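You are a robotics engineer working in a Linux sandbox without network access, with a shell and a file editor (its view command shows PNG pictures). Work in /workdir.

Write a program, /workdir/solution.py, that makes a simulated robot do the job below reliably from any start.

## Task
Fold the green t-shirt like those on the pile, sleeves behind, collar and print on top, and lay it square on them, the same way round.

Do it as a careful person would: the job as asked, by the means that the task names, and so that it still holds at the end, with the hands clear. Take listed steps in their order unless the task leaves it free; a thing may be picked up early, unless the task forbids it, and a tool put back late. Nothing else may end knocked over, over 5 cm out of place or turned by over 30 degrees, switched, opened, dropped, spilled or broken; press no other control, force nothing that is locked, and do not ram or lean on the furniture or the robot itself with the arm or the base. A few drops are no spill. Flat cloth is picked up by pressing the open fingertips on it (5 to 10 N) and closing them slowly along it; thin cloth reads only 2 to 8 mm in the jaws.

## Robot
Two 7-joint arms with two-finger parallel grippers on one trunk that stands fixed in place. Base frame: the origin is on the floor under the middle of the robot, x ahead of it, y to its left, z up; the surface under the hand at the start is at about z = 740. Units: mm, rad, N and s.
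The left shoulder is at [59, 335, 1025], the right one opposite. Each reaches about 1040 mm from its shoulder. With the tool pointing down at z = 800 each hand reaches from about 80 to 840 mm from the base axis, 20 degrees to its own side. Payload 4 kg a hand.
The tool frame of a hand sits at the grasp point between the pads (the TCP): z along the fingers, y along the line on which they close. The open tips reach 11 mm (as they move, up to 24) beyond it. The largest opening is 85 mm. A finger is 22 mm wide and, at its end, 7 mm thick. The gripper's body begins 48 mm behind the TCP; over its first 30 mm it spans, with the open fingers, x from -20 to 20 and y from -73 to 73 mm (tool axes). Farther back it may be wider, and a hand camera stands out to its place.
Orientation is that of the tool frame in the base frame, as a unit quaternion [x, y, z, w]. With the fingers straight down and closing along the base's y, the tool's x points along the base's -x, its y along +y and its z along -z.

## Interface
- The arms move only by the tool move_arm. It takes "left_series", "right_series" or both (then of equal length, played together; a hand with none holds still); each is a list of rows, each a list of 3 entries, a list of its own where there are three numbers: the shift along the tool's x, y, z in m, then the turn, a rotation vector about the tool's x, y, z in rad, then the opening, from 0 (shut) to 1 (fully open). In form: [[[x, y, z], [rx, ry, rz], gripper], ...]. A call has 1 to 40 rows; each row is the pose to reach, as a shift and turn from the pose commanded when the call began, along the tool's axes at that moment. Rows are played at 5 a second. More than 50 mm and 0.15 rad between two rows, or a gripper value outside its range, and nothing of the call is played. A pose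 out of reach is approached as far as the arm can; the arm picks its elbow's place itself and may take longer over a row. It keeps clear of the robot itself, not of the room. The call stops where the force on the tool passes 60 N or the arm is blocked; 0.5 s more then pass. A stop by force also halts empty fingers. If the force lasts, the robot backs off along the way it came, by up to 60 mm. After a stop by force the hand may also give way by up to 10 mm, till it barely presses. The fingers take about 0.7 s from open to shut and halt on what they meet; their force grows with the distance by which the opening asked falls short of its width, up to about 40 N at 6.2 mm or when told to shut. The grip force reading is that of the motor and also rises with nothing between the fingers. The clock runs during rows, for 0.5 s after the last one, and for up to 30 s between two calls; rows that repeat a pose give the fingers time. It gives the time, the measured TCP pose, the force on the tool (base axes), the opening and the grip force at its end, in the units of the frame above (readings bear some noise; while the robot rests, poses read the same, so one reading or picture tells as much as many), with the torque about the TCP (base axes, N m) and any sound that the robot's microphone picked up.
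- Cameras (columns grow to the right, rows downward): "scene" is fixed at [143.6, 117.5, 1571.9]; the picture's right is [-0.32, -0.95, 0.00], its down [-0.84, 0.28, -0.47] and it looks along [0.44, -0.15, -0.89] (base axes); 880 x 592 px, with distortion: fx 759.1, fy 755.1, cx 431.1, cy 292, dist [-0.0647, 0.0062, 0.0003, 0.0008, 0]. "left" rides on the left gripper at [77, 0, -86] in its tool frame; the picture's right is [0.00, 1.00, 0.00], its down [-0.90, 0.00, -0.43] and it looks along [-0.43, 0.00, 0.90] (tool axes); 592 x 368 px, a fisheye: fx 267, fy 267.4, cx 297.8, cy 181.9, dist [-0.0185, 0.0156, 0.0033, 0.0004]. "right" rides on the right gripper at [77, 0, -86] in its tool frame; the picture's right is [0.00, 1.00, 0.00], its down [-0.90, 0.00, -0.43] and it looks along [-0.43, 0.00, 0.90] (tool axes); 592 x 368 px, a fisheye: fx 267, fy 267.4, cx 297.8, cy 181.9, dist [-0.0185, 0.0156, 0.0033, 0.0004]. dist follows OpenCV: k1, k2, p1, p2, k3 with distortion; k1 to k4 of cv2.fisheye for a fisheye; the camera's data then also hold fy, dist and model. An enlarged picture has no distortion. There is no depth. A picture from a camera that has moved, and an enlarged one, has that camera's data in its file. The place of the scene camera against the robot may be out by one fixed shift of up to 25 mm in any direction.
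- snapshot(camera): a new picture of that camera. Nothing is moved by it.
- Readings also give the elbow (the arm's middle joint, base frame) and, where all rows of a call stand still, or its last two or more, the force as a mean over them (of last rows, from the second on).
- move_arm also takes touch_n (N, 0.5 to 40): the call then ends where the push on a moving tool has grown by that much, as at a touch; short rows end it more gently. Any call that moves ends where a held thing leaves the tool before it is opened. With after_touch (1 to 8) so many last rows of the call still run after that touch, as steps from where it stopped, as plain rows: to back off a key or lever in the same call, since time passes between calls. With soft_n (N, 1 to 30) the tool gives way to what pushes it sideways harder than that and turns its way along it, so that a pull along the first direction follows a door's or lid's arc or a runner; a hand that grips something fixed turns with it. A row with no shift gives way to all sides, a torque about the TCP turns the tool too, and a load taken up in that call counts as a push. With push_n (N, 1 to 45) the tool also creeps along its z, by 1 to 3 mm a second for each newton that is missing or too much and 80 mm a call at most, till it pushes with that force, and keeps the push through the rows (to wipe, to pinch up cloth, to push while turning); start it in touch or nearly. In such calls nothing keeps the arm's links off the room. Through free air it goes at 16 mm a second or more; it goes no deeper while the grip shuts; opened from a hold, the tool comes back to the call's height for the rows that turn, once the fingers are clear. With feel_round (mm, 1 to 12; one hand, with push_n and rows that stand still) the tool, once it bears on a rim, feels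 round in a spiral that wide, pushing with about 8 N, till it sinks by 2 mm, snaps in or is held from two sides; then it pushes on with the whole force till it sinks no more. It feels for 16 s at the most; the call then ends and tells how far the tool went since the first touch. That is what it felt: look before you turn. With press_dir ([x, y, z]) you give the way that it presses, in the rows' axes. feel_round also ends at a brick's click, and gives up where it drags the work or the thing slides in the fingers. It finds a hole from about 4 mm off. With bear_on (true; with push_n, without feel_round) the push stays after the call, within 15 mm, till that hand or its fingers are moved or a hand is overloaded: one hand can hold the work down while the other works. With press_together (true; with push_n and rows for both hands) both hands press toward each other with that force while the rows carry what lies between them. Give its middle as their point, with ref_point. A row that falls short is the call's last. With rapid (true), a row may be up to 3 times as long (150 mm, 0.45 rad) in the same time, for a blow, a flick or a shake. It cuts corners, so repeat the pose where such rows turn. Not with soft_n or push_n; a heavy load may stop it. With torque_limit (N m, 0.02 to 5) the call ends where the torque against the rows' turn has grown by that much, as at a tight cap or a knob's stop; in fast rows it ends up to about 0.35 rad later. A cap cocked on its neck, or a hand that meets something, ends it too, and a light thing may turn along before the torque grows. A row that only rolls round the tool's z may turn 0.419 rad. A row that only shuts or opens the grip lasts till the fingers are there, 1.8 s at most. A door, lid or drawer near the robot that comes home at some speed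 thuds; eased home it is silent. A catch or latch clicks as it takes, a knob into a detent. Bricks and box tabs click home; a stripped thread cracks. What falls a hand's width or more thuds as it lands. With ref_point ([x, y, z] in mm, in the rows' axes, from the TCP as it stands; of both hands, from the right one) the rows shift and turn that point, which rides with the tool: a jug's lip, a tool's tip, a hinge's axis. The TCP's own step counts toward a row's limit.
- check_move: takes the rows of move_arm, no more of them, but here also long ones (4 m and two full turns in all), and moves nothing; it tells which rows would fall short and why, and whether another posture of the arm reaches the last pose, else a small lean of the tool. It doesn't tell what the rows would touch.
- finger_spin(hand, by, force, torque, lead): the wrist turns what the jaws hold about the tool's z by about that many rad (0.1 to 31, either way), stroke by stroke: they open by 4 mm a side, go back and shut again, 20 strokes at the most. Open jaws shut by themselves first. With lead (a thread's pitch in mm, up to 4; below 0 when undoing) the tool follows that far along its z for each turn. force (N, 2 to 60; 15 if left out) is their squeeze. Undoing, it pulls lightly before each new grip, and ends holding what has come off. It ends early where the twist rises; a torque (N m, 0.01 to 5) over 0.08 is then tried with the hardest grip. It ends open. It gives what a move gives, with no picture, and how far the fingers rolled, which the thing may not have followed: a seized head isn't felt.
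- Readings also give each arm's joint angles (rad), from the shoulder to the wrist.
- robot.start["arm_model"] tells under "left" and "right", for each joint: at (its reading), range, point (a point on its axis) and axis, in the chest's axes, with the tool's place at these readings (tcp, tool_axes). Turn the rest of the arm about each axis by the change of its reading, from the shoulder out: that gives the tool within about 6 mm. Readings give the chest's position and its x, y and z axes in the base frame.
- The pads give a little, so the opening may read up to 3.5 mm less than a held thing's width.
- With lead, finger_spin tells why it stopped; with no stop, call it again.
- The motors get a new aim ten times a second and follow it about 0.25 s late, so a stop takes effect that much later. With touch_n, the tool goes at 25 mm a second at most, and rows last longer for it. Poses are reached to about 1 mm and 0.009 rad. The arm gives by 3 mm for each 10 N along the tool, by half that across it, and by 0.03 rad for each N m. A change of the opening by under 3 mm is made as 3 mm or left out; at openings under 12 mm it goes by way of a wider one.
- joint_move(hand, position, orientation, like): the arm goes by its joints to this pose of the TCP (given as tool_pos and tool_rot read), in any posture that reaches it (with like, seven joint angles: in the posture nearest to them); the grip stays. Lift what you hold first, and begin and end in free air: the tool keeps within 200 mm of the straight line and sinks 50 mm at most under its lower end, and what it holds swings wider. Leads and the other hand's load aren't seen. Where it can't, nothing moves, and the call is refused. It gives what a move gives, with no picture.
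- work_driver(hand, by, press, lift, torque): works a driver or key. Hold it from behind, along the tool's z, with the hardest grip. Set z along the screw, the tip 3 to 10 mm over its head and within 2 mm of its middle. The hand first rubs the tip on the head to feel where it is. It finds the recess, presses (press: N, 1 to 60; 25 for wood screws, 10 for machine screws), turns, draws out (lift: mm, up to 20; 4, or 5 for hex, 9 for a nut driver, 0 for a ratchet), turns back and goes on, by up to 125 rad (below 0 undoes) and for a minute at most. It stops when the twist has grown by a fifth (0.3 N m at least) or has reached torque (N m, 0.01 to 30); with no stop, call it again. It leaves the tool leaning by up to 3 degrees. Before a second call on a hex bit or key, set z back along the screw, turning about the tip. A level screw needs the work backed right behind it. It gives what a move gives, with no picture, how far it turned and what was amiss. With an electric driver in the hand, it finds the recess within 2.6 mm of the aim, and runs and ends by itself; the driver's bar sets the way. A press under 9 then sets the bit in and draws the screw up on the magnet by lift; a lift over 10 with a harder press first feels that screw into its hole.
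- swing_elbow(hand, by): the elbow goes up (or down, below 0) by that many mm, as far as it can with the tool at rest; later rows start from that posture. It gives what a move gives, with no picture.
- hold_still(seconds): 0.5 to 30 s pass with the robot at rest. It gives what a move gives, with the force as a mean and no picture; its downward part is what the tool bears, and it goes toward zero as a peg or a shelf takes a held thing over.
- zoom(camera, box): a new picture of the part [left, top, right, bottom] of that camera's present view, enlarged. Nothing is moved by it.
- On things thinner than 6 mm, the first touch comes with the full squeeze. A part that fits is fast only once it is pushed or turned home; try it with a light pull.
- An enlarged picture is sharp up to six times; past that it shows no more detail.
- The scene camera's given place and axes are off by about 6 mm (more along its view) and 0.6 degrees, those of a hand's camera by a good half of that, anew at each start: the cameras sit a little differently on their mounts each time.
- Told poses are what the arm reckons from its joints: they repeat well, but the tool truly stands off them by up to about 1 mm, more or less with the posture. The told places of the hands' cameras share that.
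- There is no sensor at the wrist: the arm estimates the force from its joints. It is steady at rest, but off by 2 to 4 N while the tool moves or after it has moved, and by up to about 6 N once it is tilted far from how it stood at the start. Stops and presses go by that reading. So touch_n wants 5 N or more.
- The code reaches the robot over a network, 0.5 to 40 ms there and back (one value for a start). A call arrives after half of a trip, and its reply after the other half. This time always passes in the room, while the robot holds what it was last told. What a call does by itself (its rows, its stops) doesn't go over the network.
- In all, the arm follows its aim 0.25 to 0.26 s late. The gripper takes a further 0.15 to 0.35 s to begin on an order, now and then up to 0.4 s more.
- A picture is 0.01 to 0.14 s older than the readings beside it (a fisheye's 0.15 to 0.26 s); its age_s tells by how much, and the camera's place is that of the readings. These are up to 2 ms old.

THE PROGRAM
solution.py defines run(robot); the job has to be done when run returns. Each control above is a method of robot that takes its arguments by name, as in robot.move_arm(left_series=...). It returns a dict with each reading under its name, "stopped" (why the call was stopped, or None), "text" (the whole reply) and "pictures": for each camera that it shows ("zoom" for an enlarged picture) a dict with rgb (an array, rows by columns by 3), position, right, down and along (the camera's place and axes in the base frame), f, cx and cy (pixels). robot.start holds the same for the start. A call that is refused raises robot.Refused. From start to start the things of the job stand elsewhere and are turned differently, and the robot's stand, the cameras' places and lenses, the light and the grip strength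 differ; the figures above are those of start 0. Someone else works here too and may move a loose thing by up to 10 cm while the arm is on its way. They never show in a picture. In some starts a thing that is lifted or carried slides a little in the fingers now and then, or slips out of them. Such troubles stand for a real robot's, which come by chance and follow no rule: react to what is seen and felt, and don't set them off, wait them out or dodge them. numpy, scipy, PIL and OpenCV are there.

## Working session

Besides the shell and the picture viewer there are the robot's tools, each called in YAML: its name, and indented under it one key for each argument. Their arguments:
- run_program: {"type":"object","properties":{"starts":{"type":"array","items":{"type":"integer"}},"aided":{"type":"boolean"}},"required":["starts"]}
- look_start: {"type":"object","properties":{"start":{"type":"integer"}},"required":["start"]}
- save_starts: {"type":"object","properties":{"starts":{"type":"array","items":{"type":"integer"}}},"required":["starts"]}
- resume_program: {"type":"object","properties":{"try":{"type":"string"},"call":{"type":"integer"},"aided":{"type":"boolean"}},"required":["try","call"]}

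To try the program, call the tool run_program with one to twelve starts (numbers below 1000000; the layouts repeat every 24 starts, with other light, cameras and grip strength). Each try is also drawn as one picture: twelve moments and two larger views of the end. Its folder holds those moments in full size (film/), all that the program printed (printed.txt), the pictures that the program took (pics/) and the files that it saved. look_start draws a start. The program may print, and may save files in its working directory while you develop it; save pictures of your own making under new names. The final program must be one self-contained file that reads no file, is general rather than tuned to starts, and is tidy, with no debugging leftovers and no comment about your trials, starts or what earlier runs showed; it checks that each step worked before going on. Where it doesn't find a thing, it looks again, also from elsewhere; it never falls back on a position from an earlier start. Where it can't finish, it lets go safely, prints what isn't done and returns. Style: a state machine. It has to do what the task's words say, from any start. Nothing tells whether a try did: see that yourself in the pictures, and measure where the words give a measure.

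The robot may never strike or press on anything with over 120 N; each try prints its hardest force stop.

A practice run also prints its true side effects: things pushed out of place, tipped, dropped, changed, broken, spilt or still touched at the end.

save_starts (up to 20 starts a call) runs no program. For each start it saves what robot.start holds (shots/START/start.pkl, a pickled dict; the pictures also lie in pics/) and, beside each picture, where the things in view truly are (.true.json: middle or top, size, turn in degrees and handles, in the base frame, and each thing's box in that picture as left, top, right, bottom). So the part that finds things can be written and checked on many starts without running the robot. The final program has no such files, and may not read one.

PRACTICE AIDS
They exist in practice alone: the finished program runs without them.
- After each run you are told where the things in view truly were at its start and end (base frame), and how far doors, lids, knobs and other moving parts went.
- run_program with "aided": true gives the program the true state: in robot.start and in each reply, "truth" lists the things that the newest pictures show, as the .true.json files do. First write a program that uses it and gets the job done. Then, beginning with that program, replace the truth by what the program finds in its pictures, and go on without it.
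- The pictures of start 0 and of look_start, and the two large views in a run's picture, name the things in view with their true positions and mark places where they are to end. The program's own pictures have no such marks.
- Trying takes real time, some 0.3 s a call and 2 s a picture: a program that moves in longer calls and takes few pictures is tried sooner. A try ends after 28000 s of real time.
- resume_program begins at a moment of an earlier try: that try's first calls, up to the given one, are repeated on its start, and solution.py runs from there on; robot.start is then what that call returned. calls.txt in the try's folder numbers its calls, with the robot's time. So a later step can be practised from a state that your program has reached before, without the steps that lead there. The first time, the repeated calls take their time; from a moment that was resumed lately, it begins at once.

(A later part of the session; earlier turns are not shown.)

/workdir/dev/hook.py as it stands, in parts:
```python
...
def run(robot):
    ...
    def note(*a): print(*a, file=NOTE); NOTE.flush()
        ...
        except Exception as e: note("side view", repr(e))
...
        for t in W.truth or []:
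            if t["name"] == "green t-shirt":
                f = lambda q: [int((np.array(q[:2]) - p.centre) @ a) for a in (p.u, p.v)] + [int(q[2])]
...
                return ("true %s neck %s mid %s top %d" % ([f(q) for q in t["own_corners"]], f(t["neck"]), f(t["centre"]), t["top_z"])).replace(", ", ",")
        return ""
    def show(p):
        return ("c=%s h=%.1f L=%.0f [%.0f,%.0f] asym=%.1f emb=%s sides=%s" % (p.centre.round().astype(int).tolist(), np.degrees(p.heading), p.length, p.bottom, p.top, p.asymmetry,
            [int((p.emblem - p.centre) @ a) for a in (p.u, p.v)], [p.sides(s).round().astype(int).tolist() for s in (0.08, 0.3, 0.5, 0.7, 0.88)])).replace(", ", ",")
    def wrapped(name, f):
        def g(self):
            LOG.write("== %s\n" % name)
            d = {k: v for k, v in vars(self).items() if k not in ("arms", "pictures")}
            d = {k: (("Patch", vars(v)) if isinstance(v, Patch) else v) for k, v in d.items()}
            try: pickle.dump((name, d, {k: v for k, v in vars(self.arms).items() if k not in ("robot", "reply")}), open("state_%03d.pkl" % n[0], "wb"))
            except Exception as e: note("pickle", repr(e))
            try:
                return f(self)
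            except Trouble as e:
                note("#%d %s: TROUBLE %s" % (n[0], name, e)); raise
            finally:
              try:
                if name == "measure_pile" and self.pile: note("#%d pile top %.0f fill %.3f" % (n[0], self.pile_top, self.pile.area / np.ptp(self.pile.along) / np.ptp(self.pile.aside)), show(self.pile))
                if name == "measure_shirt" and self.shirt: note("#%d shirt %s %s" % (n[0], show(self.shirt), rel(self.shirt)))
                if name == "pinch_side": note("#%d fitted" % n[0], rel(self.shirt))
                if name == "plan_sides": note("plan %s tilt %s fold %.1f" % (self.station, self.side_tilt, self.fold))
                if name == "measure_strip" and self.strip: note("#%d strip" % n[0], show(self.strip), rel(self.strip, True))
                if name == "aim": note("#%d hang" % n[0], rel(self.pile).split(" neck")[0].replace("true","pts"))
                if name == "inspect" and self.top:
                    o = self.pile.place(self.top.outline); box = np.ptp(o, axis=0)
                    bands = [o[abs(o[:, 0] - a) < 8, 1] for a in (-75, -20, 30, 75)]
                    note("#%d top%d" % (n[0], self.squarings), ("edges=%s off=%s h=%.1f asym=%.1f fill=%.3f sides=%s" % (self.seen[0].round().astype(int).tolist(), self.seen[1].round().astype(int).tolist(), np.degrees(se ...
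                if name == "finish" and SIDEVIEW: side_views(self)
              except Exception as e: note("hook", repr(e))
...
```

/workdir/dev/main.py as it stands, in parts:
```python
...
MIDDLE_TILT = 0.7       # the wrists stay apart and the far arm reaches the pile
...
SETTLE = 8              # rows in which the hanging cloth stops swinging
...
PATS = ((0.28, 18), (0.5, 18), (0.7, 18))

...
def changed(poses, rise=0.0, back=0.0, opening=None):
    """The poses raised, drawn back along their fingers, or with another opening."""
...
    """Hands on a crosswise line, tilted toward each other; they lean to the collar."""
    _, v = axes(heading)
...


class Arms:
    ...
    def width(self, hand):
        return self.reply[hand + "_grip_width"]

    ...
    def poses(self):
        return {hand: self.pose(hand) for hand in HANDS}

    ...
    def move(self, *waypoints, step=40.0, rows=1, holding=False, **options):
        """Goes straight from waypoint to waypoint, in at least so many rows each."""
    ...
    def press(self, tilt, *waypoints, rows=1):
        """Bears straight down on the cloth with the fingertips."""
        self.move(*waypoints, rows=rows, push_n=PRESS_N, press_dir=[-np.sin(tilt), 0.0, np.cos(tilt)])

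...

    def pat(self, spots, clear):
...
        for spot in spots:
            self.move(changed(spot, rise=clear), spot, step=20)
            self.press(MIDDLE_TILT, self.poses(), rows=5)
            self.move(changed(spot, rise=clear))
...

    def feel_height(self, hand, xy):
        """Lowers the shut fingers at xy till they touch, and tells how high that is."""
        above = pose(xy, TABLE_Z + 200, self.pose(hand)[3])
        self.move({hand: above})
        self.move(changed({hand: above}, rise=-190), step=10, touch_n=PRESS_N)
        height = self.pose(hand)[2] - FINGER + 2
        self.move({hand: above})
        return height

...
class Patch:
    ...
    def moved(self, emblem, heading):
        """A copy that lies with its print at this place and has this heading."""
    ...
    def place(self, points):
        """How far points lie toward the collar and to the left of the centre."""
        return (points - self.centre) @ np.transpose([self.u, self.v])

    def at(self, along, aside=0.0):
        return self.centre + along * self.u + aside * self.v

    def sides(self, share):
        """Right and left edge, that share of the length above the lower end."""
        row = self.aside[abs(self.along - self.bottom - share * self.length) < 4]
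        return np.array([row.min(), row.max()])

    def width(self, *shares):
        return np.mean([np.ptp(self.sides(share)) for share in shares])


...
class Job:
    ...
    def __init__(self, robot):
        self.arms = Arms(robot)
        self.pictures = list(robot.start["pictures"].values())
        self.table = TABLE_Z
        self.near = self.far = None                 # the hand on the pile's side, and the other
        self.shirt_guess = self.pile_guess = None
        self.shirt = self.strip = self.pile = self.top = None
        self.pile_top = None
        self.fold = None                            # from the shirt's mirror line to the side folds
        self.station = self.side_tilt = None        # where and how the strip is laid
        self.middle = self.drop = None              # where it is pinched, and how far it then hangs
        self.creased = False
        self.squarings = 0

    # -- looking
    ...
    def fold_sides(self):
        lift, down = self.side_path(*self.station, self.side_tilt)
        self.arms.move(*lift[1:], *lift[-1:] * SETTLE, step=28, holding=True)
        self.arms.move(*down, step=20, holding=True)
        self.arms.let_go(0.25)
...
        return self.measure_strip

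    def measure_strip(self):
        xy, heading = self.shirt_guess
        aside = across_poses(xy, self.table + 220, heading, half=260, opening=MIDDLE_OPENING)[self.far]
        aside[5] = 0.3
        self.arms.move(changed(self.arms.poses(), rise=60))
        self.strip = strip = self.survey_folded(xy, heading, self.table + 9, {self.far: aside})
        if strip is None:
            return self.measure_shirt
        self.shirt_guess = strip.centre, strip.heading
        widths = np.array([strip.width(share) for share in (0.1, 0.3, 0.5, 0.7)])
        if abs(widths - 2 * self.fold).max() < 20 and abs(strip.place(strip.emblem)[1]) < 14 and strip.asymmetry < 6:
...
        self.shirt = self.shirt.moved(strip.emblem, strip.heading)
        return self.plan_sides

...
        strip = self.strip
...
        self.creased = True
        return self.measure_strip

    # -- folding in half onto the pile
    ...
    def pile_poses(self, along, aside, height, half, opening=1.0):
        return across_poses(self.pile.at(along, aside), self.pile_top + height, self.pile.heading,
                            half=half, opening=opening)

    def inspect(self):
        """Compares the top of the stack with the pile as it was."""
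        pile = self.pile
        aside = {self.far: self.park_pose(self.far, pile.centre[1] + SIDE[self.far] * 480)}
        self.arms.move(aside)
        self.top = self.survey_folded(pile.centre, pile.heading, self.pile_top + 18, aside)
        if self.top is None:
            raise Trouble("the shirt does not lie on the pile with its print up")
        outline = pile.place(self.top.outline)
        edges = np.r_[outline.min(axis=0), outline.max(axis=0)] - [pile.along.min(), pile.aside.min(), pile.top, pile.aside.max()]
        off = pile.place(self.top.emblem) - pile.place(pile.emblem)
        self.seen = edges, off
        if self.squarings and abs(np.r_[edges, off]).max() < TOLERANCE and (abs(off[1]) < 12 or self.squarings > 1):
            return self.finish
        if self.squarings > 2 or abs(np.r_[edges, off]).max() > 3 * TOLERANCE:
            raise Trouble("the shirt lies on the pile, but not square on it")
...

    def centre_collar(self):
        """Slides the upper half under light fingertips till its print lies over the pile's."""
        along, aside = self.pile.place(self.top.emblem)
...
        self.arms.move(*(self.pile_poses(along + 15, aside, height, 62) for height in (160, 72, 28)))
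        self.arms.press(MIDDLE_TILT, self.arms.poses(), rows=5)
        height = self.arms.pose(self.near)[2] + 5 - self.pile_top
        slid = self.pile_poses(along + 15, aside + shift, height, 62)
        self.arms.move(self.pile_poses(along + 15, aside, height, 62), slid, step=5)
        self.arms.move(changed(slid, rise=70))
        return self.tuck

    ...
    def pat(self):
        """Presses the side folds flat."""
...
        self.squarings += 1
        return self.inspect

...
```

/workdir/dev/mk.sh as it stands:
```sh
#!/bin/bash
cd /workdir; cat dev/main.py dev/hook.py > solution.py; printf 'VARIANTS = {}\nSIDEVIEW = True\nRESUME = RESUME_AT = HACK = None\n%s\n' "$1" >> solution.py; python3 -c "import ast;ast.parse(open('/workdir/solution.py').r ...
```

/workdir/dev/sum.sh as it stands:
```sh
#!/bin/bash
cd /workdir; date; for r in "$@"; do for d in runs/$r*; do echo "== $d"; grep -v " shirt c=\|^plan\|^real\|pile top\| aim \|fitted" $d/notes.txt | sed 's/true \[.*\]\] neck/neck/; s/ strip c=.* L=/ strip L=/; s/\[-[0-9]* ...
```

View /workdir/pics/o.png

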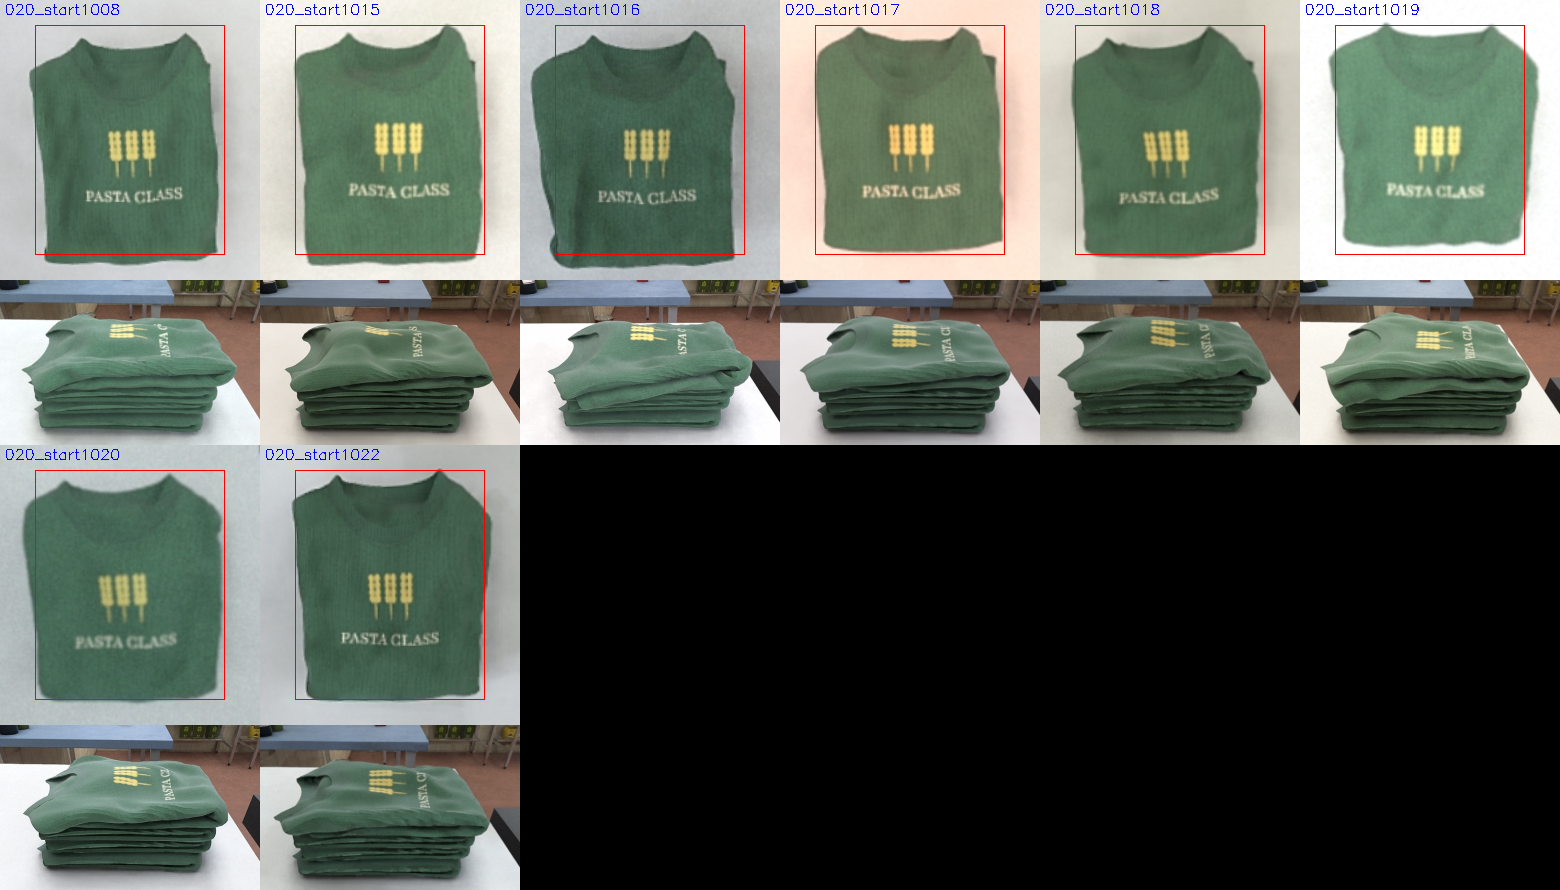

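```bash
cd /workdir; python3 - <<'E'
s=open('dev/main.py').read()
def rep(a,b):
    global s
    assert s.count(a)==1,(a,s.count(a))
    s=s.replace(a,b)
rep('''    def feel_height(self''','''    def pat(self, spots, clear):
        """Presses on the cloth at each pair of tilted poses, rising by so much in between."""
        self.move(changed(spots[0], rise=clear + 45))
        for spot in spots:
            self.move(changed(spot, rise=clear), spot, step=20)
            self.press(MIDDLE_TILT, self.poses(), rows=5)
            self.move(changed(spot, rise=clear))
        self.move(changed(spots[-1], rise=clear + 45))

    def feel_height(self''')
a=s.index("        for share, inset in PATS:"); b=s.index("        self.squarings += 1")
s=s[:a]+'''        self.arms.pat([self.pile_poses(self.pile.bottom + share * self.pile.length, 0, 28, self.fold - inset)
                       for share, inset in PATS], 44)
'''+s[b:]
rep('''            return self.pinch_middle
        self.shirt = self.shirt.moved(strip.emblem, strip.heading)
        return self.plan_sides
''','''            return self.pinch_middle if self.creased or not CREASE else self.crease_hem
        self.shirt = self.shirt.moved(strip.emblem, strip.heading)
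        return self.plan_sides

    def crease_hem(self):
        """Presses the folds of the short flaps at the hem, which would spring open when they hang."""
        strip = self.strip
        self.arms.pat([across_poses(strip.at(strip.bottom + share * strip.length, strip.sides(share).mean()), self.table + 23,
                                    strip.heading, half=strip.width(share) / 2 - 5, opening=1.0) for share in CREASE], 30)
        self.creased = True
        return self.measure_strip
''')
rep('''        self.shirt_guess = self.station
''','''        self.shirt_guess, self.creased = self.station, False
''')
rep('''        self.squarings = 0
''','''        self.creased = False
        self.squarings = 0
''')
rep("PATS = (","CREASE = (0.13, 0.19, 0.255)\nPATS = (")
rep("return self.centre_collar if abs(off[1]) > 7 or abs(off[0]) > 12 else self.tuck","return self.centre_collar if abs(off[1]) > 8 else self.tuck")
rep('''        shift = np.clip(1.15 * (self.pile.place(self.pile.emblem) - [along, aside]), -30, 30)
''','''        shift = np.clip(self.pile.place(self.pile.emblem)[1] - aside, -30, 30)
''')
rep("self.pile_poses(along + 15 + shift[0], aside + shift[1], height, 62)","self.pile_poses(along + 15, aside + shift, height, 62)")
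rep("[2] + 3 - self.pile_top","[2] + 5 - self.pile_top")
open('dev/main.py','w').write(s)
h=open('dev/hook.py').read()
h=h.replace('note("#%d aim" % n[0], np.round(self.seen).tolist())','note("#%d hang" % n[0], rel(self.pile).split(" neck")[0].replace("true","pts"))')
h=h.replace('''return ("true %s neck''','''if short: return "hem %s %s sleeve %s %s neck %s mid %s top %d" % (*[str(f(q)[:2]).replace(" ","") for q in t["own_corners"] + [t["neck"]]], str(f(t["centre"])).replace(" ",""), t["top_z"])
                return ("true %s neck''').replace("def rel(p):","def rel(p, short=False):").replace('''.replace(", ", ","), rel(self.pile))''','''.replace(", ", ","), rel(self.pile, True))''').replace("show(self.strip), rel(self.strip))","show(self.strip), rel(self.strip, True))")
open('dev/hook.py','w').write(h)
E
dev/mk.sh 'VARIANTS={}'
```

```text
(no output)
```

run_program:
  starts: [1016,1019,1024,1025,1026,1029]
  aided: true

```text
start 1016: the program ran to its end; ended at 162 s after 90 calls; force stops 0; side effects: none; picture: runs/021_start1016/film.png
truly, at the start (base frame, mm): green t-shirt middle [447.0, 37.0, 742.0], its own corners (two of the hem, then the upper outer ends) [[211.0, 198.0, 742.0], [220.0, -135.0, 742.0], [568.0, -212.0, 743.0], [555.0, 292.0, 743.0]], the middle of its top edge [650.0, 42.0, 742.0], 100% lying open; folded green t-shirt middle [371.0, -349.0, 792.0], turned -90.0 degrees; folded green t-shirt middle [377.0, -355.0, 771.0], turned -89.0 degrees; folded green t-shirt middle [380.0, -351.0, 750.0], turned -91.0 degrees; fusilli box middle [837.0, 530.0, 832.0], turned -99.0 degrees
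truly, at the end (base frame, mm): green t-shirt middle [358.0, -342.0, 816.0], its own corners (two of the hem, then the upper outer ends) [[439.0, -287.0, 818.0], [435.0, -356.0, 811.0], [402.0, -308.0, 813.0], [417.0, -373.0, 834.0]], the middle of its top edge [472.0, -344.0, 804.0], 27% lying open; folded green t-shirt middle [371.0, -349.0, 792.0], turned -90.0 degrees; folded green t-shirt middle [380.0, -351.0, 750.0], turned -91.0 degrees; folded green t-shirt middle [377.0, -355.0, 771.0], turned -89.0 degrees
The shirt is folded and lies square on the pile.

start 1019: the program ran to its end; ended at 161 s after 93 calls; force stops 0; side effects: none; picture: runs/021_start1019/film.png
truly, at the start (base frame, mm): green t-shirt middle [456.0, 51.0, 742.0], its own corners (two of the hem, then the upper outer ends) [[211.0, 197.0, 742.0], [239.0, -135.0, 742.0], [592.0, -191.0, 743.0], [549.0, 312.0, 743.0]], the middle of its top edge [658.0, 68.0, 742.0], 100% lying open; folded green t-shirt middle [371.0, -399.0, 792.0], turned -90.0 degrees; folded green t-shirt middle [377.0, -405.0, 771.0], turned -89.0 degrees; folded green t-shirt middle [380.0, -400.0, 750.0], turned -91.0 degrees
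truly, at the end (base frame, mm): green t-shirt middle [366.0, -395.0, 815.0], its own corners (two of the hem, then the upper outer ends) [[480.0, -342.0, 804.0], [467.0, -413.0, 810.0], [407.0, -375.0, 821.0], [406.0, -451.0, 827.0]], the middle of its top edge [473.0, -404.0, 809.0], 26% lying open; folded green t-shirt middle [371.0, -397.0, 792.0], turned -90.0 degrees; folded green t-shirt middle [380.0, -399.0, 750.0], turned -91.0 degrees; folded green t-shirt middle [377.0, -403.0, 771.0], turned -89.0 degrees
The shirt is folded and lies square on the pile.

start 1024: the program ran to its end; ended at 152 s after 86 calls; force stops 0; side effects: none; picture: runs/021_start1024/film.png
truly, at the start (base frame, mm): green t-shirt middle [489.0, 72.0, 742.0], its own corners (two of the hem, then the upper outer ends) [[279.0, 265.0, 742.0], [239.0, -65.0, 742.0], [573.0, -192.0, 743.0], [633.0, 309.0, 743.0]], the middle of its top edge [690.0, 48.0, 742.0], 100% lying open; folded green t-shirt middle [371.0, -349.0, 792.0], turned -90.0 degrees; folded green t-shirt middle [377.0, -355.0, 771.0], turned -89.0 degrees; folded green t-shirt middle [380.0, -351.0, 750.0], turned -91.0 degrees
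truly, at the end (base frame, mm): green t-shirt middle [364.0, -352.0, 813.0], its own corners (two of the hem, then the upper outer ends) [[478.0, -296.0, 805.0], [467.0, -392.0, 810.0], [417.0, -341.0, 807.0], [403.0, -401.0, 819.0]], the middle of its top edge [471.0, -359.0, 809.0], 28% lying open; folded green t-shirt middle [371.0, -349.0, 792.0], turned -90.0 degrees; folded green t-shirt middle [380.0, -351.0, 750.0], turned -91.0 degrees; folded green t-shirt middle [377.0, -355.0, 771.0], turned -89.0 degrees
The shirt is folded and lies square on the pile.

start 1025: the program ran to its end; ended at 163 s after 89 calls; force stops 0; side effects: none; picture: runs/021_start1025/film.png
truly, at the start (base frame, mm): green t-shirt middle [557.0, 126.0, 742.0], its own corners (two of the hem, then the upper outer ends) [[310.0, 268.0, 742.0], [343.0, -63.0, 742.0], [696.0, -114.0, 743.0], [646.0, 388.0, 743.0]], the middle of its top edge [759.0, 146.0, 742.0], 100% lying open; folded green t-shirt middle [421.0, -349.0, 792.0], turned -90.0 degrees; folded green t-shirt middle [427.0, -355.0, 771.0], turned -89.0 degrees; folded green t-shirt middle [430.0, -351.0, 750.0], turned -91.0 degrees
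truly, at the end (base frame, mm): green t-shirt middle [411.0, -350.0, 817.0], its own corners (two of the hem, then the upper outer ends) [[512.0, -316.0, 807.0], [483.0, -370.0, 813.0], [469.0, -347.0, 815.0], [460.0, -401.0, 833.0]], the middle of its top edge [520.0, -353.0, 804.0], 27% lying open; folded green t-shirt middle [421.0, -349.0, 792.0], turned -90.0 degrees; folded green t-shirt middle [430.0, -351.0, 750.0], turned -91.0 degrees; folded green t-shirt middle [427.0, -355.0, 771.0], turned -89.0 degrees
The shirt is folded and lies square on the pile.

start 1026: the program ran to its end; ended at 156 s after 89 calls; force stops 0; side effects: none; picture: runs/021_start1026/film.png
truly, at the start (base frame, mm): green t-shirt middle [492.0, 73.0, 742.0], its own corners (two of the hem, then the upper outer ends) [[268.0, 249.0, 742.0], [254.0, -83.0, 742.0], [596.0, -184.0, 743.0], [618.0, 320.0, 743.0]], the middle of its top edge [695.0, 64.0, 742.0], 100% lying open; folded green t-shirt middle [371.0, -399.0, 792.0], turned -90.0 degrees; folded green t-shirt middle [377.0, -405.0, 771.0], turned -89.0 degrees; fusilli box middle [837.0, 480.0, 832.0], turned -99.0 degrees; folded green t-shirt middle [380.0, -400.0, 750.0], turned -91.0 degrees
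truly, at the end (base frame, mm): green t-shirt middle [359.0, -396.0, 816.0], its own corners (two of the hem, then the upper outer ends) [[450.0, -387.0, 814.0], [456.0, -402.0, 823.0], [411.0, -370.0, 816.0], [406.0, -448.0, 825.0]], the middle of its top edge [470.0, -397.0, 818.0], 25% lying open; folded green t-shirt middle [371.0, -399.0, 792.0], turned -90.0 degrees; folded green t-shirt middle [380.0, -400.0, 750.0], turned -91.0 degrees; folded green t-shirt middle [377.0, -405.0, 771.0], turned -89.0 degrees
The shirt is folded and lies square on the pile.

start 1029: the program ran to its end; ended at 167 s after 94 calls; force stops 0; side effects: none; picture: runs/021_start1029/film.png
truly, at the start (base frame, mm): green t-shirt middle [486.0, 81.0, 742.0], its own corners (two of the hem, then the upper outer ends) [[238.0, 222.0, 742.0], [274.0, -109.0, 742.0], [627.0, -158.0, 743.0], [573.0, 344.0, 743.0]], the middle of its top edge [688.0, 102.0, 742.0], 100% lying open; folded green t-shirt middle [371.0, -349.0, 792.0], turned -90.0 degrees; folded green t-shirt middle [377.0, -355.0, 771.0], turned -89.0 degrees; folded green t-shirt middle [380.0, -351.0, 750.0], turned -91.0 degrees; fusilli box middle [837.0, 530.0, 832.0], turned -99.0 degrees
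truly, at the end (base frame, mm): green t-shirt middle [359.0, -347.0, 815.0], its own corners (two of the hem, then the upper outer ends) [[454.0, -322.0, 810.0], [439.0, -369.0, 811.0], [419.0, -325.0, 812.0], [413.0, -394.0, 829.0]], the middle of its top edge [475.0, -356.0, 804.0], 28% lying open; folded green t-shirt middle [371.0, -349.0, 792.0], turned -90.0 degrees; folded green t-shirt middle [380.0, -351.0, 750.0], turned -91.0 degrees; folded green t-shirt middle [377.0, -355.0, 771.0], turned -89.0 degrees
The shirt is folded and lies square on the pile.
```

```bash
/workdir/dev/sum.sh 021 | grep -v top0 | sed 's/ strip L=.* hem/ strip hem/'
```

```text
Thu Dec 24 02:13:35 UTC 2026
== runs/021_start1016
#31 strip hem [-208,41] [-208,-27] sleeve [126,60] [133,-54] neck [219,-13] mid [21,-1,747] top 764
#46 strip hem [-207,39] [-207,-28] sleeve [126,61] [134,-53] neck [219,-12] mid [21,-1,747] top 764
#58 hang pts [[129,45,854],[106,-6,859],[131,30,904],[152,-37,910]]
#86 top1 edges=[-3,3,5,13] off=[9,-4] h=4.0 asym=2.9 fill=0.864 sides=[[-87,92],[-85,98],[-84,104],[-82,103]] hem [75,54] [70,-14] sleeve [38,33] [51,-31] neck [107,-3] mid [-6,0,816] top 840
== runs/021_start1019
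#30 strip hem [-214,38] [-211,-16] sleeve [121,68] [125,-47] neck [214,4] mid [16,8,748] top 767
#45 strip hem [-212,31] [-211,-15] sleeve [119,68] [125,-48] neck [214,5] mid [16,7,748] top 767
#57 hang pts [[125,37,840],[116,-3,849],[129,28,912],[150,-49,933]]
#89 top1 edges=[5,4,5,1] off=[4,-8] h=-1.1 asym=2.5 fill=0.888 sides=[[-81,85],[-83,84],[-85,86],[-85,88]] hem [111,57] [96,-13] sleeve [37,25] [35,-50] neck [103,-4] mid [-3,6,815] top 840
== runs/021_start1024
#27 strip hem [-217,26] [-212,-25] sleeve [117,48] [124,-57] neck [212,3] mid [12,0,747] top 768
#42 strip hem [-216,24] [-210,-25] sleeve [116,48] [124,-57] neck [211,4] mid [13,0,747] top 768
#54 hang pts [[126,43,837],[129,-36,849],[126,7,908],[145,-52,928]]
#82 top1 edges=[2,-12,4,-1] off=[-1,-5] h=-3.1 asym=2.7 fill=0.876 sides=[[-89,89],[-99,86],[-102,90],[-97,87]] hem [109,49] [95,-46] sleeve [47,5] [31,-53] neck [100,-13] mid [-6,-3,813] top 831
== runs/021_start1025
#30 strip hem [-212,25] [-208,-26] sleeve [124,47] [133,-60] neck [218,0] mid [18,0,747] top 762
#45 strip hem [-211,22] [-207,-27] sleeve [121,47] [132,-60] neck [216,1] mid [17,0,747] top 762
#57 hang pts [[132,25,848],[106,-19,860],[119,-1,892],[158,-51,919]]
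#85 top1 edges=[-2,1,-1,-2] off=[7,-5] h=-0.2 asym=2.5 fill=0.907 sides=[[-88,88],[-90,85],[-88,88],[-87,90]] hem [96,27] [66,-25] sleeve [52,-1] [42,-55] neck [103,-9] mid [-5,-3,817] top 841
== runs/021_start1026
#30 strip hem [-207,21] [-207,-19] sleeve [123,60] [133,-60] neck [220,-2] mid [20,0,748] top 767
#45 strip hem [-205,20] [-206,-20] sleeve [122,60] [133,-60] neck [220,-2] mid [21,0,747] top 767
#57 hang pts [[95,9,847],[132,-2,854],[115,25,908],[156,-45,921]]
#85 top1 edges=[-1,1,-5,-1] off=[-1,1] h=-1.4 asym=1.3 fill=0.914 sides=[[-81,86],[-82,86],[-86,85],[-80,85]] hem [85,6] [91,-8] sleeve [47,24] [40,-53] neck [105,-4] mid [-5,0,816] top 837
== runs/021_start1029
#31 strip hem [-210,24] [-207,-17] sleeve [118,61] [134,-53] neck [218,-1] mid [19,1,747] top 764
#46 strip hem [-209,24] [-208,-16] sleeve [118,61] [133,-53] neck [217,-1] mid [18,2,747] top 763
#58 hang pts [[116,20,856],[106,-19,858],[131,20,897],[149,-48,913]]
#90 top1 edges=[-4,-2,5,0] off=[7,-8] h=-0.7 asym=3.0 fill=0.896 sides=[[-90,89],[-90,84],[-92,87],[-85,90]] hem [89,24] [73,-22] sleeve [54,21] [46,-46] neck [109,-10] mid [-6,1,815] top 837
```

View /workdir/pics/o.png

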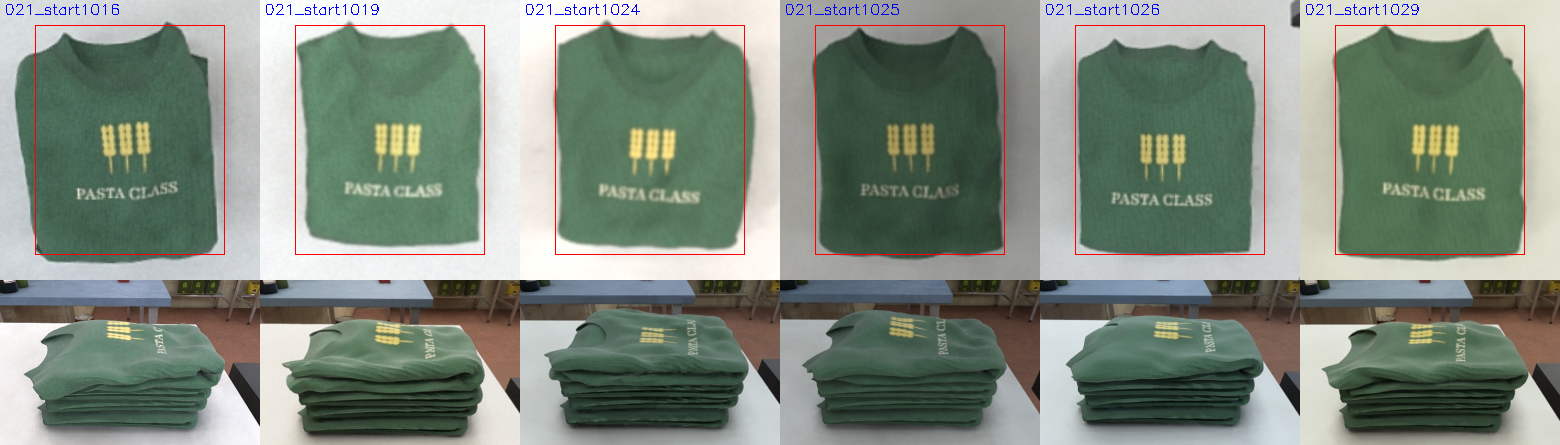

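```bash
cd /workdir; cat -n dev/main.py | sed -n 1,360p
```

```text
     1	"""Fold a flat T-shirt like those on the pile and lay it on them.
     2	
     3	Both hands pinch the shirt along one fold line, lift it and lay it down in an S, which
     4	puts both sides with their sleeves underneath.  They then pinch the strip across its
     5	middle, so that it hangs in half, lay it on the pile with the collar half on top, and
     6	tuck and pat it square.  Units are mm and rad, in the base frame.
     7	"""
     8	import collections
     9	import contextlib
    10	import copy
    11	import itertools
    12	
    13	import cv2
    14	import numpy as np
    15	from scipy.optimize import minimize
    16	from scipy.spatial import cKDTree
    17	from scipy.spatial.transform import Rotation
    18	
    19	HANDS = ("left", "right")
    20	SIDE = {"left": 1.0, "right": -1.0}
    21	TABLE_Z = 740.0
    22	DOWN = Rotation.from_quat([0, 1, 0, 0])
    23	CAMERA_IN_TOOL = np.array([77.0, 0.0, -86.0])
    24	POSTURE = [-0.3, 0.45, -0.8, 1.5, 0.35, 1.35, 1.0]      # elbow out, wrist free to turn
    25	FINGER = 24.0           # shut fingertips beyond the TCP
    26	PRESS_N = 7.0
    27	EMPTY_WIDTH = 1.5       # jaws that read less than this hold nothing
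    28	MOST_VISITS = 5         # to any one state
    29	
    30	SEAM_MARGIN = 19.0      # from the shoulder seam and the hem to the first pinches
    31	SIDE_OPENING = 0.5
    32	SIDE_RIDGE = 18.0       # depth of the cloth in the jaws
    33	LANDING = 12.0          # cloth that the bend of the far fold takes up
    34	LEAD = 28.0             # the hands run ahead of the sleeve, so that it trails smoothly
    35	MIDDLE_OPENING = 0.65
    36	MIDDLE_RIDGE = 20.0
    37	MIDDLE_HALF = 40.0      # inboard, so that the jaws also bear the flaps and sleeves
    38	MIDDLE_TILT = 0.7       # the wrists stay apart and the far arm reaches the pile
    39	TOLERANCE = 20.0        # of the finished edges and print against the pile's
    40	DRAG = 0.0
    41	TWIST = 0.1
    42	SETTLE = 8              # rows in which the hanging cloth stops swinging
    43	CREASE = (0.13, 0.19, 0.255)
    44	PATS = ((0.28, 18), (0.5, 18), (0.7, 18))
    45	
    46	
    47	class Trouble(Exception):
    48	    """A step did not work."""
    49	
    50	
    51	class Lost(Trouble):
    52	    """A hand no longer holds the cloth."""
    53	
    54	
    55	# ---------------------------------------------------------------- poses
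    56	# A pose is [x, y, z, yaw, lean, tilt, opening].  With all angles zero the fingers point
    57	# down and close along y; lean swings them along that line, tilt toward the camera.
    58	
    59	def axes(angle):
    60	    """Unit vectors along and to the left of a heading."""
    61	    return np.array([np.cos(angle), np.sin(angle)]), np.array([-np.sin(angle), np.cos(angle)])
    62	
    63	
    64	def wrap(angle):
    65	    return (angle + np.pi) % (2 * np.pi) - np.pi
    66	
    67	
    68	def pose(xy, z, yaw, lean=0.0, tilt=0.0, opening=0.0):
    69	    return np.array([xy[0], xy[1], z, yaw, lean, tilt, opening], float)
    70	
    71	
    72	def rotation(p):
    73	    return Rotation.from_euler("ZXY", p[..., 3:6]) * DOWN
    74	
    75	
    76	def changed(poses, rise=0.0, back=0.0, opening=None):
    77	    """The poses raised, drawn back along their fingers, or with another opening."""
    78	    result = {}
    79	    for hand, p in poses.items():
    80	        p = p.copy()
    81	        p[:3] += rotation(p).apply([0, 0, -back]) + [0, 0, rise]
    82	        p[6] = p[6] if opening is None else opening
    83	        result[hand] = p
    84	    return result
    85	
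    86	
    87	def look_pose(xy, z, yaw):
    88	    """Puts the hand camera at (xy, z), with the spot under it clear of the fingers."""
    89	    p = pose(xy, z, yaw, tilt=0.21, opening=1.0)
    90	    p[:3] -= rotation(p).apply(CAMERA_IN_TOOL)
    91	    return p
    92	
    93	
    94	def along_poses(middle, z, heading, half, lean=0.0, tilt=0.0):
    95	    """Hands on a lengthwise line, the left one at the collar; they lean to its right."""
    96	    u, _ = axes(heading)
    97	    return {"left": pose(middle + half * u, z, heading + np.pi, lean, tilt),
    98	            "right": pose(middle - half * u, z, heading - np.pi, lean)}
    99	
   100	
   101	def across_poses(middle, z, heading, lean=0.0, half=None, opening=0.0):
   102	    """Hands on a crosswise line, tilted toward each other; they lean to the collar."""
   103	    _, v = axes(heading)
   104	    return {hand: pose(middle + side * (half or MIDDLE_HALF) * v, z, heading + side * np.pi / 2,
   105	                       -side * lean, MIDDLE_TILT, opening) for hand, side in SIDE.items()}
   106	
   107	
   108	class Arms:
   109	    """Moves the hands through waypoints, each a dict of hand -> pose."""
   110	
   111	    def __init__(self, robot):
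   112	        self.robot = robot
   113	        self.reply = robot.start
   114	        self.opening = {hand: min(1.0, self.width(hand) / 85.0) for hand in HANDS}
   115	        self.settled = True
   116	        self.shoulder, self.links, self.bend_limit = {}, {}, {}
   117	        for hand in HANDS:
   118	            model = robot.start["arm_model"][hand]
   119	            joints = np.array([model["point"][i] for i in (1, 3, 5)] + [model["tcp"]])
   120	            self.shoulder[hand] = joints[0] + robot.start["chest position"]
   121	            self.links[hand] = np.linalg.norm(np.diff(joints, axis=0), axis=1)
   122	            self.bend_limit[hand] = model["range"][5][1]
   123	
   124	    def width(self, hand):
   125	        return self.reply[hand + "_grip_width"]
   126	
   127	    def pose(self, hand):
   128	        turn = Rotation.from_quat(self.reply[hand + "_tool_rot"]) * DOWN.inv()
   129	        yaw, lean, tilt = turn.as_euler("ZXY")
   130	        centre = SIDE[hand] * 1.9       # each wrist has its room to turn on one side
   131	        x, y, z = self.reply[hand + "_tool_pos"]
   132	        return pose((x, y), z, centre + wrap(yaw - centre), lean, tilt, self.opening[hand])
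   133	
   134	    def poses(self):
   135	        return {hand: self.pose(hand) for hand in HANDS}
   136	
   137	    def margin(self, waypoints):
   138	        """Room left to full stretch, to the sharpest wrist bend and to the shoulders."""
   139	        margins = []
   140	        for hand in waypoints[0]:
   141	            upper, fore, gripper = self.links[hand]
   142	            p = np.array([w[hand] for w in waypoints])
   143	            pointing = rotation(p).apply([0, 0, 1])
   144	            wrist = p[:, :3] - gripper * pointing
   145	            line = wrist - self.shoulder[hand]
   146	            reach = np.linalg.norm(line, axis=1)
   147	            sag = np.arccos(np.clip((reach ** 2 + fore ** 2 - upper ** 2) / (2 * reach * fore), -1, 1))
   148	            slope, bearing = np.arcsin(line[:, 2] / reach) - sag, np.arctan2(line[:, 1], line[:, 0])
   149	            forearm = np.c_[np.cos(slope) * np.cos(bearing), np.cos(slope) * np.sin(bearing), np.sin(slope)]
   150	            bend = np.arccos((forearm * pointing).sum(axis=1))
   151	            margins += [upper + fore - reach.max(), (self.bend_limit[hand] - bend.max()) * gripper]
   152	            margins += [np.linalg.norm(wrist - s, axis=1).min() - 245 for s in self.shoulder.values()]
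   153	        return min(margins)
   154	
   155	    def move(self, *waypoints, step=40.0, rows=1, holding=False, **options):
   156	        """Goes straight from waypoint to waypoint, in at least so many rows each."""
   157	        hands = [hand for hand in HANDS if hand in waypoints[0]]
   158	        path = [np.array([self.pose(hand) for hand in hands])]
   159	        for waypoint in waypoints:
   160	            start, goal = path[-1], np.array([waypoint[hand] for hand in hands])
   161	            count = max(rows, np.linalg.norm((goal - start)[:, :3], axis=1).max() / step,
   162	                        np.linalg.norm((goal - start)[:, 3:6], axis=1).max() / 0.115)
   163	            for share in np.linspace(0, 1, int(np.ceil(count)) + 1)[1:]:
   164	                path.append(np.c_[(start + share * (goal - start))[:, :6], goal[:, 6]])
   165	        for first in range(1, len(path), 40):
   166	            part = np.array(path[first:first + 40])
   167	            self._play({hand: part[:, i] for i, hand in enumerate(hands)}, options)
   168	            if holding and not self.both_hold():
   169	                raise Lost("the cloth slipped out of a hand")
   170	            short = max(np.linalg.norm(self.pose(hand)[:3] - part[-1, i, :3]) for i, hand in enumerate(hands))
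   171	            if "touch_n" not in options and (self.reply["stopped"] or (short > 12 and not options)):
   172	                raise Trouble("a move ended early (%s)" % (self.reply["stopped"] or "out of reach"))
   173	
   174	    def _play(self, paths, options):
   175	        series = {}
   176	        for hand, path in paths.items():
   177	            now = self.pose(hand)
   178	            back = rotation(now).inv()
   179	            shifts = back.apply(path[:, :3] - now[:3]) / 1000
   180	            turns = (back * rotation(path)).as_rotvec()
   181	            series[hand + "_series"] = [[s.tolist(), t.tolist(), float(g)]
   182	                                        for s, t, g in zip(shifts, turns, path[:, 6])]
   183	        try:
   184	            self.reply = self.robot.move_arm(**series, **options)
   185	        except self.robot.Refused as refusal:
   186	            raise Trouble("a move was refused (%s)" % refusal) from refusal
   187	        self.opening.update({hand: path[-1, 6] for hand, path in paths.items()})
   188	        self.settled = False
   189	
   190	    def untwist(self, hand):
   191	        """Brings the arm into the posture with the elbow out and room for the wrist to turn."""
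   192	        joints = self.reply[hand + "_joint angles"]
   193	        if joints[2] < 0 < joints[6]:
   194	            return
   195	        goal = self.pose(hand)
   196	        goal[2:6] = max(goal[2], TABLE_Z + 280), SIDE[hand] * np.pi / 2, 0.0, 0.0
   197	        try:
   198	            self.reply = self.robot.joint_move(hand=hand, position=goal[:3].tolist(),
   199	                                               orientation=rotation(goal).as_quat().tolist(), like=POSTURE)
   200	        except self.robot.Refused as refusal:
   201	            raise Trouble("the %s arm cannot be turned round (%s)" % (hand, refusal)) from refusal
   202	        self.settled = False
   203	
   204	    def holds(self, hand):
   205	        return self.opening[hand] == 0 and self.width(hand) > EMPTY_WIDTH
   206	
   207	    def both_hold(self):
   208	        return all(self.holds(hand) for hand in HANDS)
   209	
   210	    def press(self, tilt, *waypoints, rows=1):
   211	        """Bears straight down on the cloth with the fingertips."""
   212	        self.move(*waypoints, rows=rows, push_n=PRESS_N, press_dir=[-np.sin(tilt), 0.0, np.cos(tilt)])
   213	
   214	    def pinch(self, tilt):
   215	        """Presses the open fingertips on the cloth and shuts them along it."""
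   216	        self.press(tilt, self.poses(), rows=7)
   217	        half, shut = (changed(self.poses(), opening=opening) for opening in (self.opening["left"] / 2, 0.0))
   218	        self.press(tilt, half, shut, shut)
   219	
   220	    def pat(self, spots, clear):
   221	        """Presses on the cloth at each pair of tilted poses, rising by so much in between."""
   222	        self.move(changed(spots[0], rise=clear + 45))
   223	        for spot in spots:
   224	            self.move(changed(spot, rise=clear), spot, step=20)
   225	            self.press(MIDDLE_TILT, self.poses(), rows=5)
   226	            self.move(changed(spot, rise=clear))
   227	        self.move(changed(spots[-1], rise=clear + 45))
   228	
   229	    def feel_height(self, hand, xy):
   230	        """Lowers the shut fingers at xy till they touch, and tells how high that is."""
   231	        above = pose(xy, TABLE_Z + 200, self.pose(hand)[3])
   232	        self.move({hand: above})
   233	        self.move(changed({hand: above}, rise=-190), step=10, touch_n=PRESS_N)
   234	        height = self.pose(hand)[2] - FINGER + 2
   235	        self.move({hand: above})
   236	        return height
   237	
   238	    def let_go(self, opening):
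   239	        """Opens the jaws a little and draws them off the cloth."""
   240	        self.move(changed(self.poses(), opening=opening))
   241	        self.move(changed(self.poses(), back=45), changed(self.poses(), back=45, rise=70), step=25)
   242	
   243	    def picture(self, camera):
   244	        """Pictures lag behind the readings, so the arms come to rest first."""
   245	        if not self.settled:
   246	            self.reply, self.settled = self.robot.hold_still(seconds=0.5), True
   247	        return self.robot.snapshot(camera=camera)["pictures"][camera]
   248	
   249	
   250	# ---------------------------------------------------------------- seeing
   251	
   252	def project(picture, points):
   253	    """Pixel coordinates of base-frame points."""
   254	    rays = points - picture["position"]
   255	    x, y, z = (rays @ picture[axis] for axis in ("right", "down", "along"))
   256	    k = picture["dist"]
   257	    if picture["model"] == "fisheye":
   258	        radius = np.hypot(x, y) + 1e-9
   259	        angle = np.arctan2(radius, z)
   260	        scale = angle * np.polyval([k[3], k[2], k[1], k[0], 1], angle ** 2) / radius
   261	        a, b = x * scale, y * scale
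   262	    else:
   263	        a, b = x / z, y / z
   264	        r2 = a * a + b * b
   265	        scale = np.polyval([k[4], k[1], k[0], 1], r2)
   266	        a, b = (a * scale + 2 * k[2] * a * b + k[3] * (r2 + 2 * a * a),
   267	                b * scale + 2 * k[3] * a * b + k[2] * (r2 + 2 * b * b))
   268	    return picture["f"] * a + picture["cx"], picture["fy"] * b + picture["cy"]
   269	
   270	
   271	class TopView:
   272	    """A picture laid out on a level plane round a spot, with the table made neutral grey."""
   273	
   274	    def __init__(self, picture, z, centre, radius, cell):
   275	        self.cell = cell
   276	        steps = np.arange(-radius, radius, cell)
   277	        self.xy = np.stack(np.meshgrid(centre[0] + steps, centre[1] + steps, indexing="ij"), -1)
   278	        columns, rows = project(picture, np.dstack([self.xy, np.full(self.xy.shape[:2], z)]))
   279	        rgb = cv2.GaussianBlur(picture["rgb"].astype(np.float32), (0, 0), 0.7)
   280	        level = rgb.min(axis=2)
   281	        rgb *= 200 / np.median(rgb[level > 0.75 * np.percentile(level, 98)], axis=0)
   282	        self.rgb = cv2.remap(rgb, columns.astype(np.float32), rows.astype(np.float32), cv2.INTER_LINEAR)
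   283	        height, width = level.shape
   284	        self.seen = (columns > 1) & (columns < width - 2) & (rows > 1) & (rows < height - 2)
   285	        red, green, blue = cv2.split(self.rgb)
   286	        self.cloth = self.seen & (np.minimum(green - red, 2 * (green - blue)) > 0.1 * (green + 20))
   287	
   288	    def grown(self, mask, by):
   289	        size = 2 * int(np.ceil(abs(by) / self.cell)) + 1
   290	        kernel = cv2.getStructuringElement(cv2.MORPH_ELLIPSE, (size, size))
   291	        return (cv2.dilate if by > 0 else cv2.erode)(mask.astype(np.uint8), kernel) > 0
   292	
   293	    def patches(self, least_area=6000):
   294	        """The green things in view, the largest first."""
   295	        contours, _ = cv2.findContours(self.cloth.astype(np.uint8), cv2.RETR_EXTERNAL, cv2.CHAIN_APPROX_NONE)
   296	        contours = [c for c in contours if cv2.contourArea(c) * self.cell ** 2 > least_area]
   297	        return sorted((Patch(self, c) for c in contours), key=lambda patch: -patch.area)
   298	
   299	    def emblem(self, where):
   300	        """Middle of the yellow print on green cloth within a mask, if it shows there."""
   301	        red, green, blue = cv2.split(self.rgb)
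   302	        yellow = where & self.grown(self.grown(self.cloth, 20), -26) & (red - blue > 35) & (red > 0.9 * green)
   303	        return self.xy[yellow].mean(axis=0) if yellow.sum() * self.cell ** 2 > 300 else None
   304	
   305	    def patch_at(self, xy):
   306	        return min(self.patches(), key=lambda patch: np.linalg.norm(patch.centre - xy), default=None)
   307	
   308	    def edges(self):
   309	        """Points where green cloth borders on bare table."""
   310	        bare = self.seen & ~self.cloth & (self.rgb.min(axis=2) > 110)
   311	        bare = self.grown(self.grown(bare, -8), 8)
   312	        rim = self.cloth & ~self.grown(self.cloth, -self.cell)
   313	        return self.xy[rim & self.grown(bare, 4)]
   314	
   315	
   316	class Patch:
   317	    """The outline of a garment seen from above, with its print."""
   318	
   319	    def __init__(self, view, contour):
   320	        mask = cv2.drawContours(np.zeros(view.cloth.shape, np.uint8), [contour], 0, 1, cv2.FILLED) > 0
   321	        self.outline = view.xy[contour[:, 0, 1], contour[:, 0, 0]]
   322	        self.tree = cKDTree(self.outline)
   323	        self.area = mask.sum() * view.cell ** 2
   324	        self.centre = view.xy[mask].mean(axis=0)
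   325	        self.whole = view.seen[view.grown(mask, 4)].all() and not (mask[[0, -1]].any() or mask[:, [0, -1]].any())
   326	        self.emblem = self.heading = None
   327	        red, _, blue = cv2.split(view.rgb)
   328	        ink = np.maximum(red - np.median(red[mask]) - 22, 0) * view.grown(mask, -14)
   329	        emblem = ink * (red - blue > 35)
   330	        words = ink * ~view.grown(emblem > 0, 12)
   331	        if (emblem > 0).sum() * view.cell ** 2 > 300 and (words > 0).sum() * view.cell ** 2 > 100:
   332	            self.emblem, below = (np.tensordot(w, view.xy, 2) / w.sum() for w in (emblem, words))
   333	            self.heading = np.arctan2(*(self.emblem - below)[::-1])
   334	
   335	    def align(self):
   336	        """Moves centre and heading onto the mirror line, and measures the ends along it."""
   337	        def asymmetry(guess):
   338	            _, v = axes(self.heading + guess[1] / 200)
   339	            aside = (self.outline[::3] - self.centre) @ v - guess[0]
   340	            return np.minimum(self.tree.query(self.outline[::3] - 2 * aside[:, None] * v)[0], 25).mean()
   341	
   342	        best = minimize(asymmetry, [0, 0], method="Nelder-Mead",
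   343	                        options={"initial_simplex": [[0, 0], [5, 0], [0, 15]], "xatol": 0.1, "fatol": 0.01})
   344	        self.asymmetry = best.fun
   345	        self.heading = wrap(self.heading + best.x[1] / 200)
   346	        self.u, self.v = axes(self.heading)
   347	        self.centre = self.centre + best.x[0] * self.v
   348	        self.along, self.aside = self.place(self.outline).T
   349	        self.bottom = np.median(self.along[(self.along < 0) & (abs(self.aside) < 60)])
   350	        self.top = self.along.max()
   351	        self.length = self.top - self.bottom
   352	
   353	    def moved(self, emblem, heading):
   354	        """A copy that lies with its print at this place and has this heading."""
   355	        twin = copy.copy(self)
   356	        twin.emblem, twin.heading, (twin.u, twin.v) = emblem, heading, axes(heading)
   357	        twin.centre = emblem - self.place(self.emblem) @ [twin.u, twin.v]
   358	        twin.outline = twin.centre + np.c_[self.along, self.aside] @ [twin.u, twin.v]
   359	        twin.tree = cKDTree(twin.outline)
   360	        return twin
```

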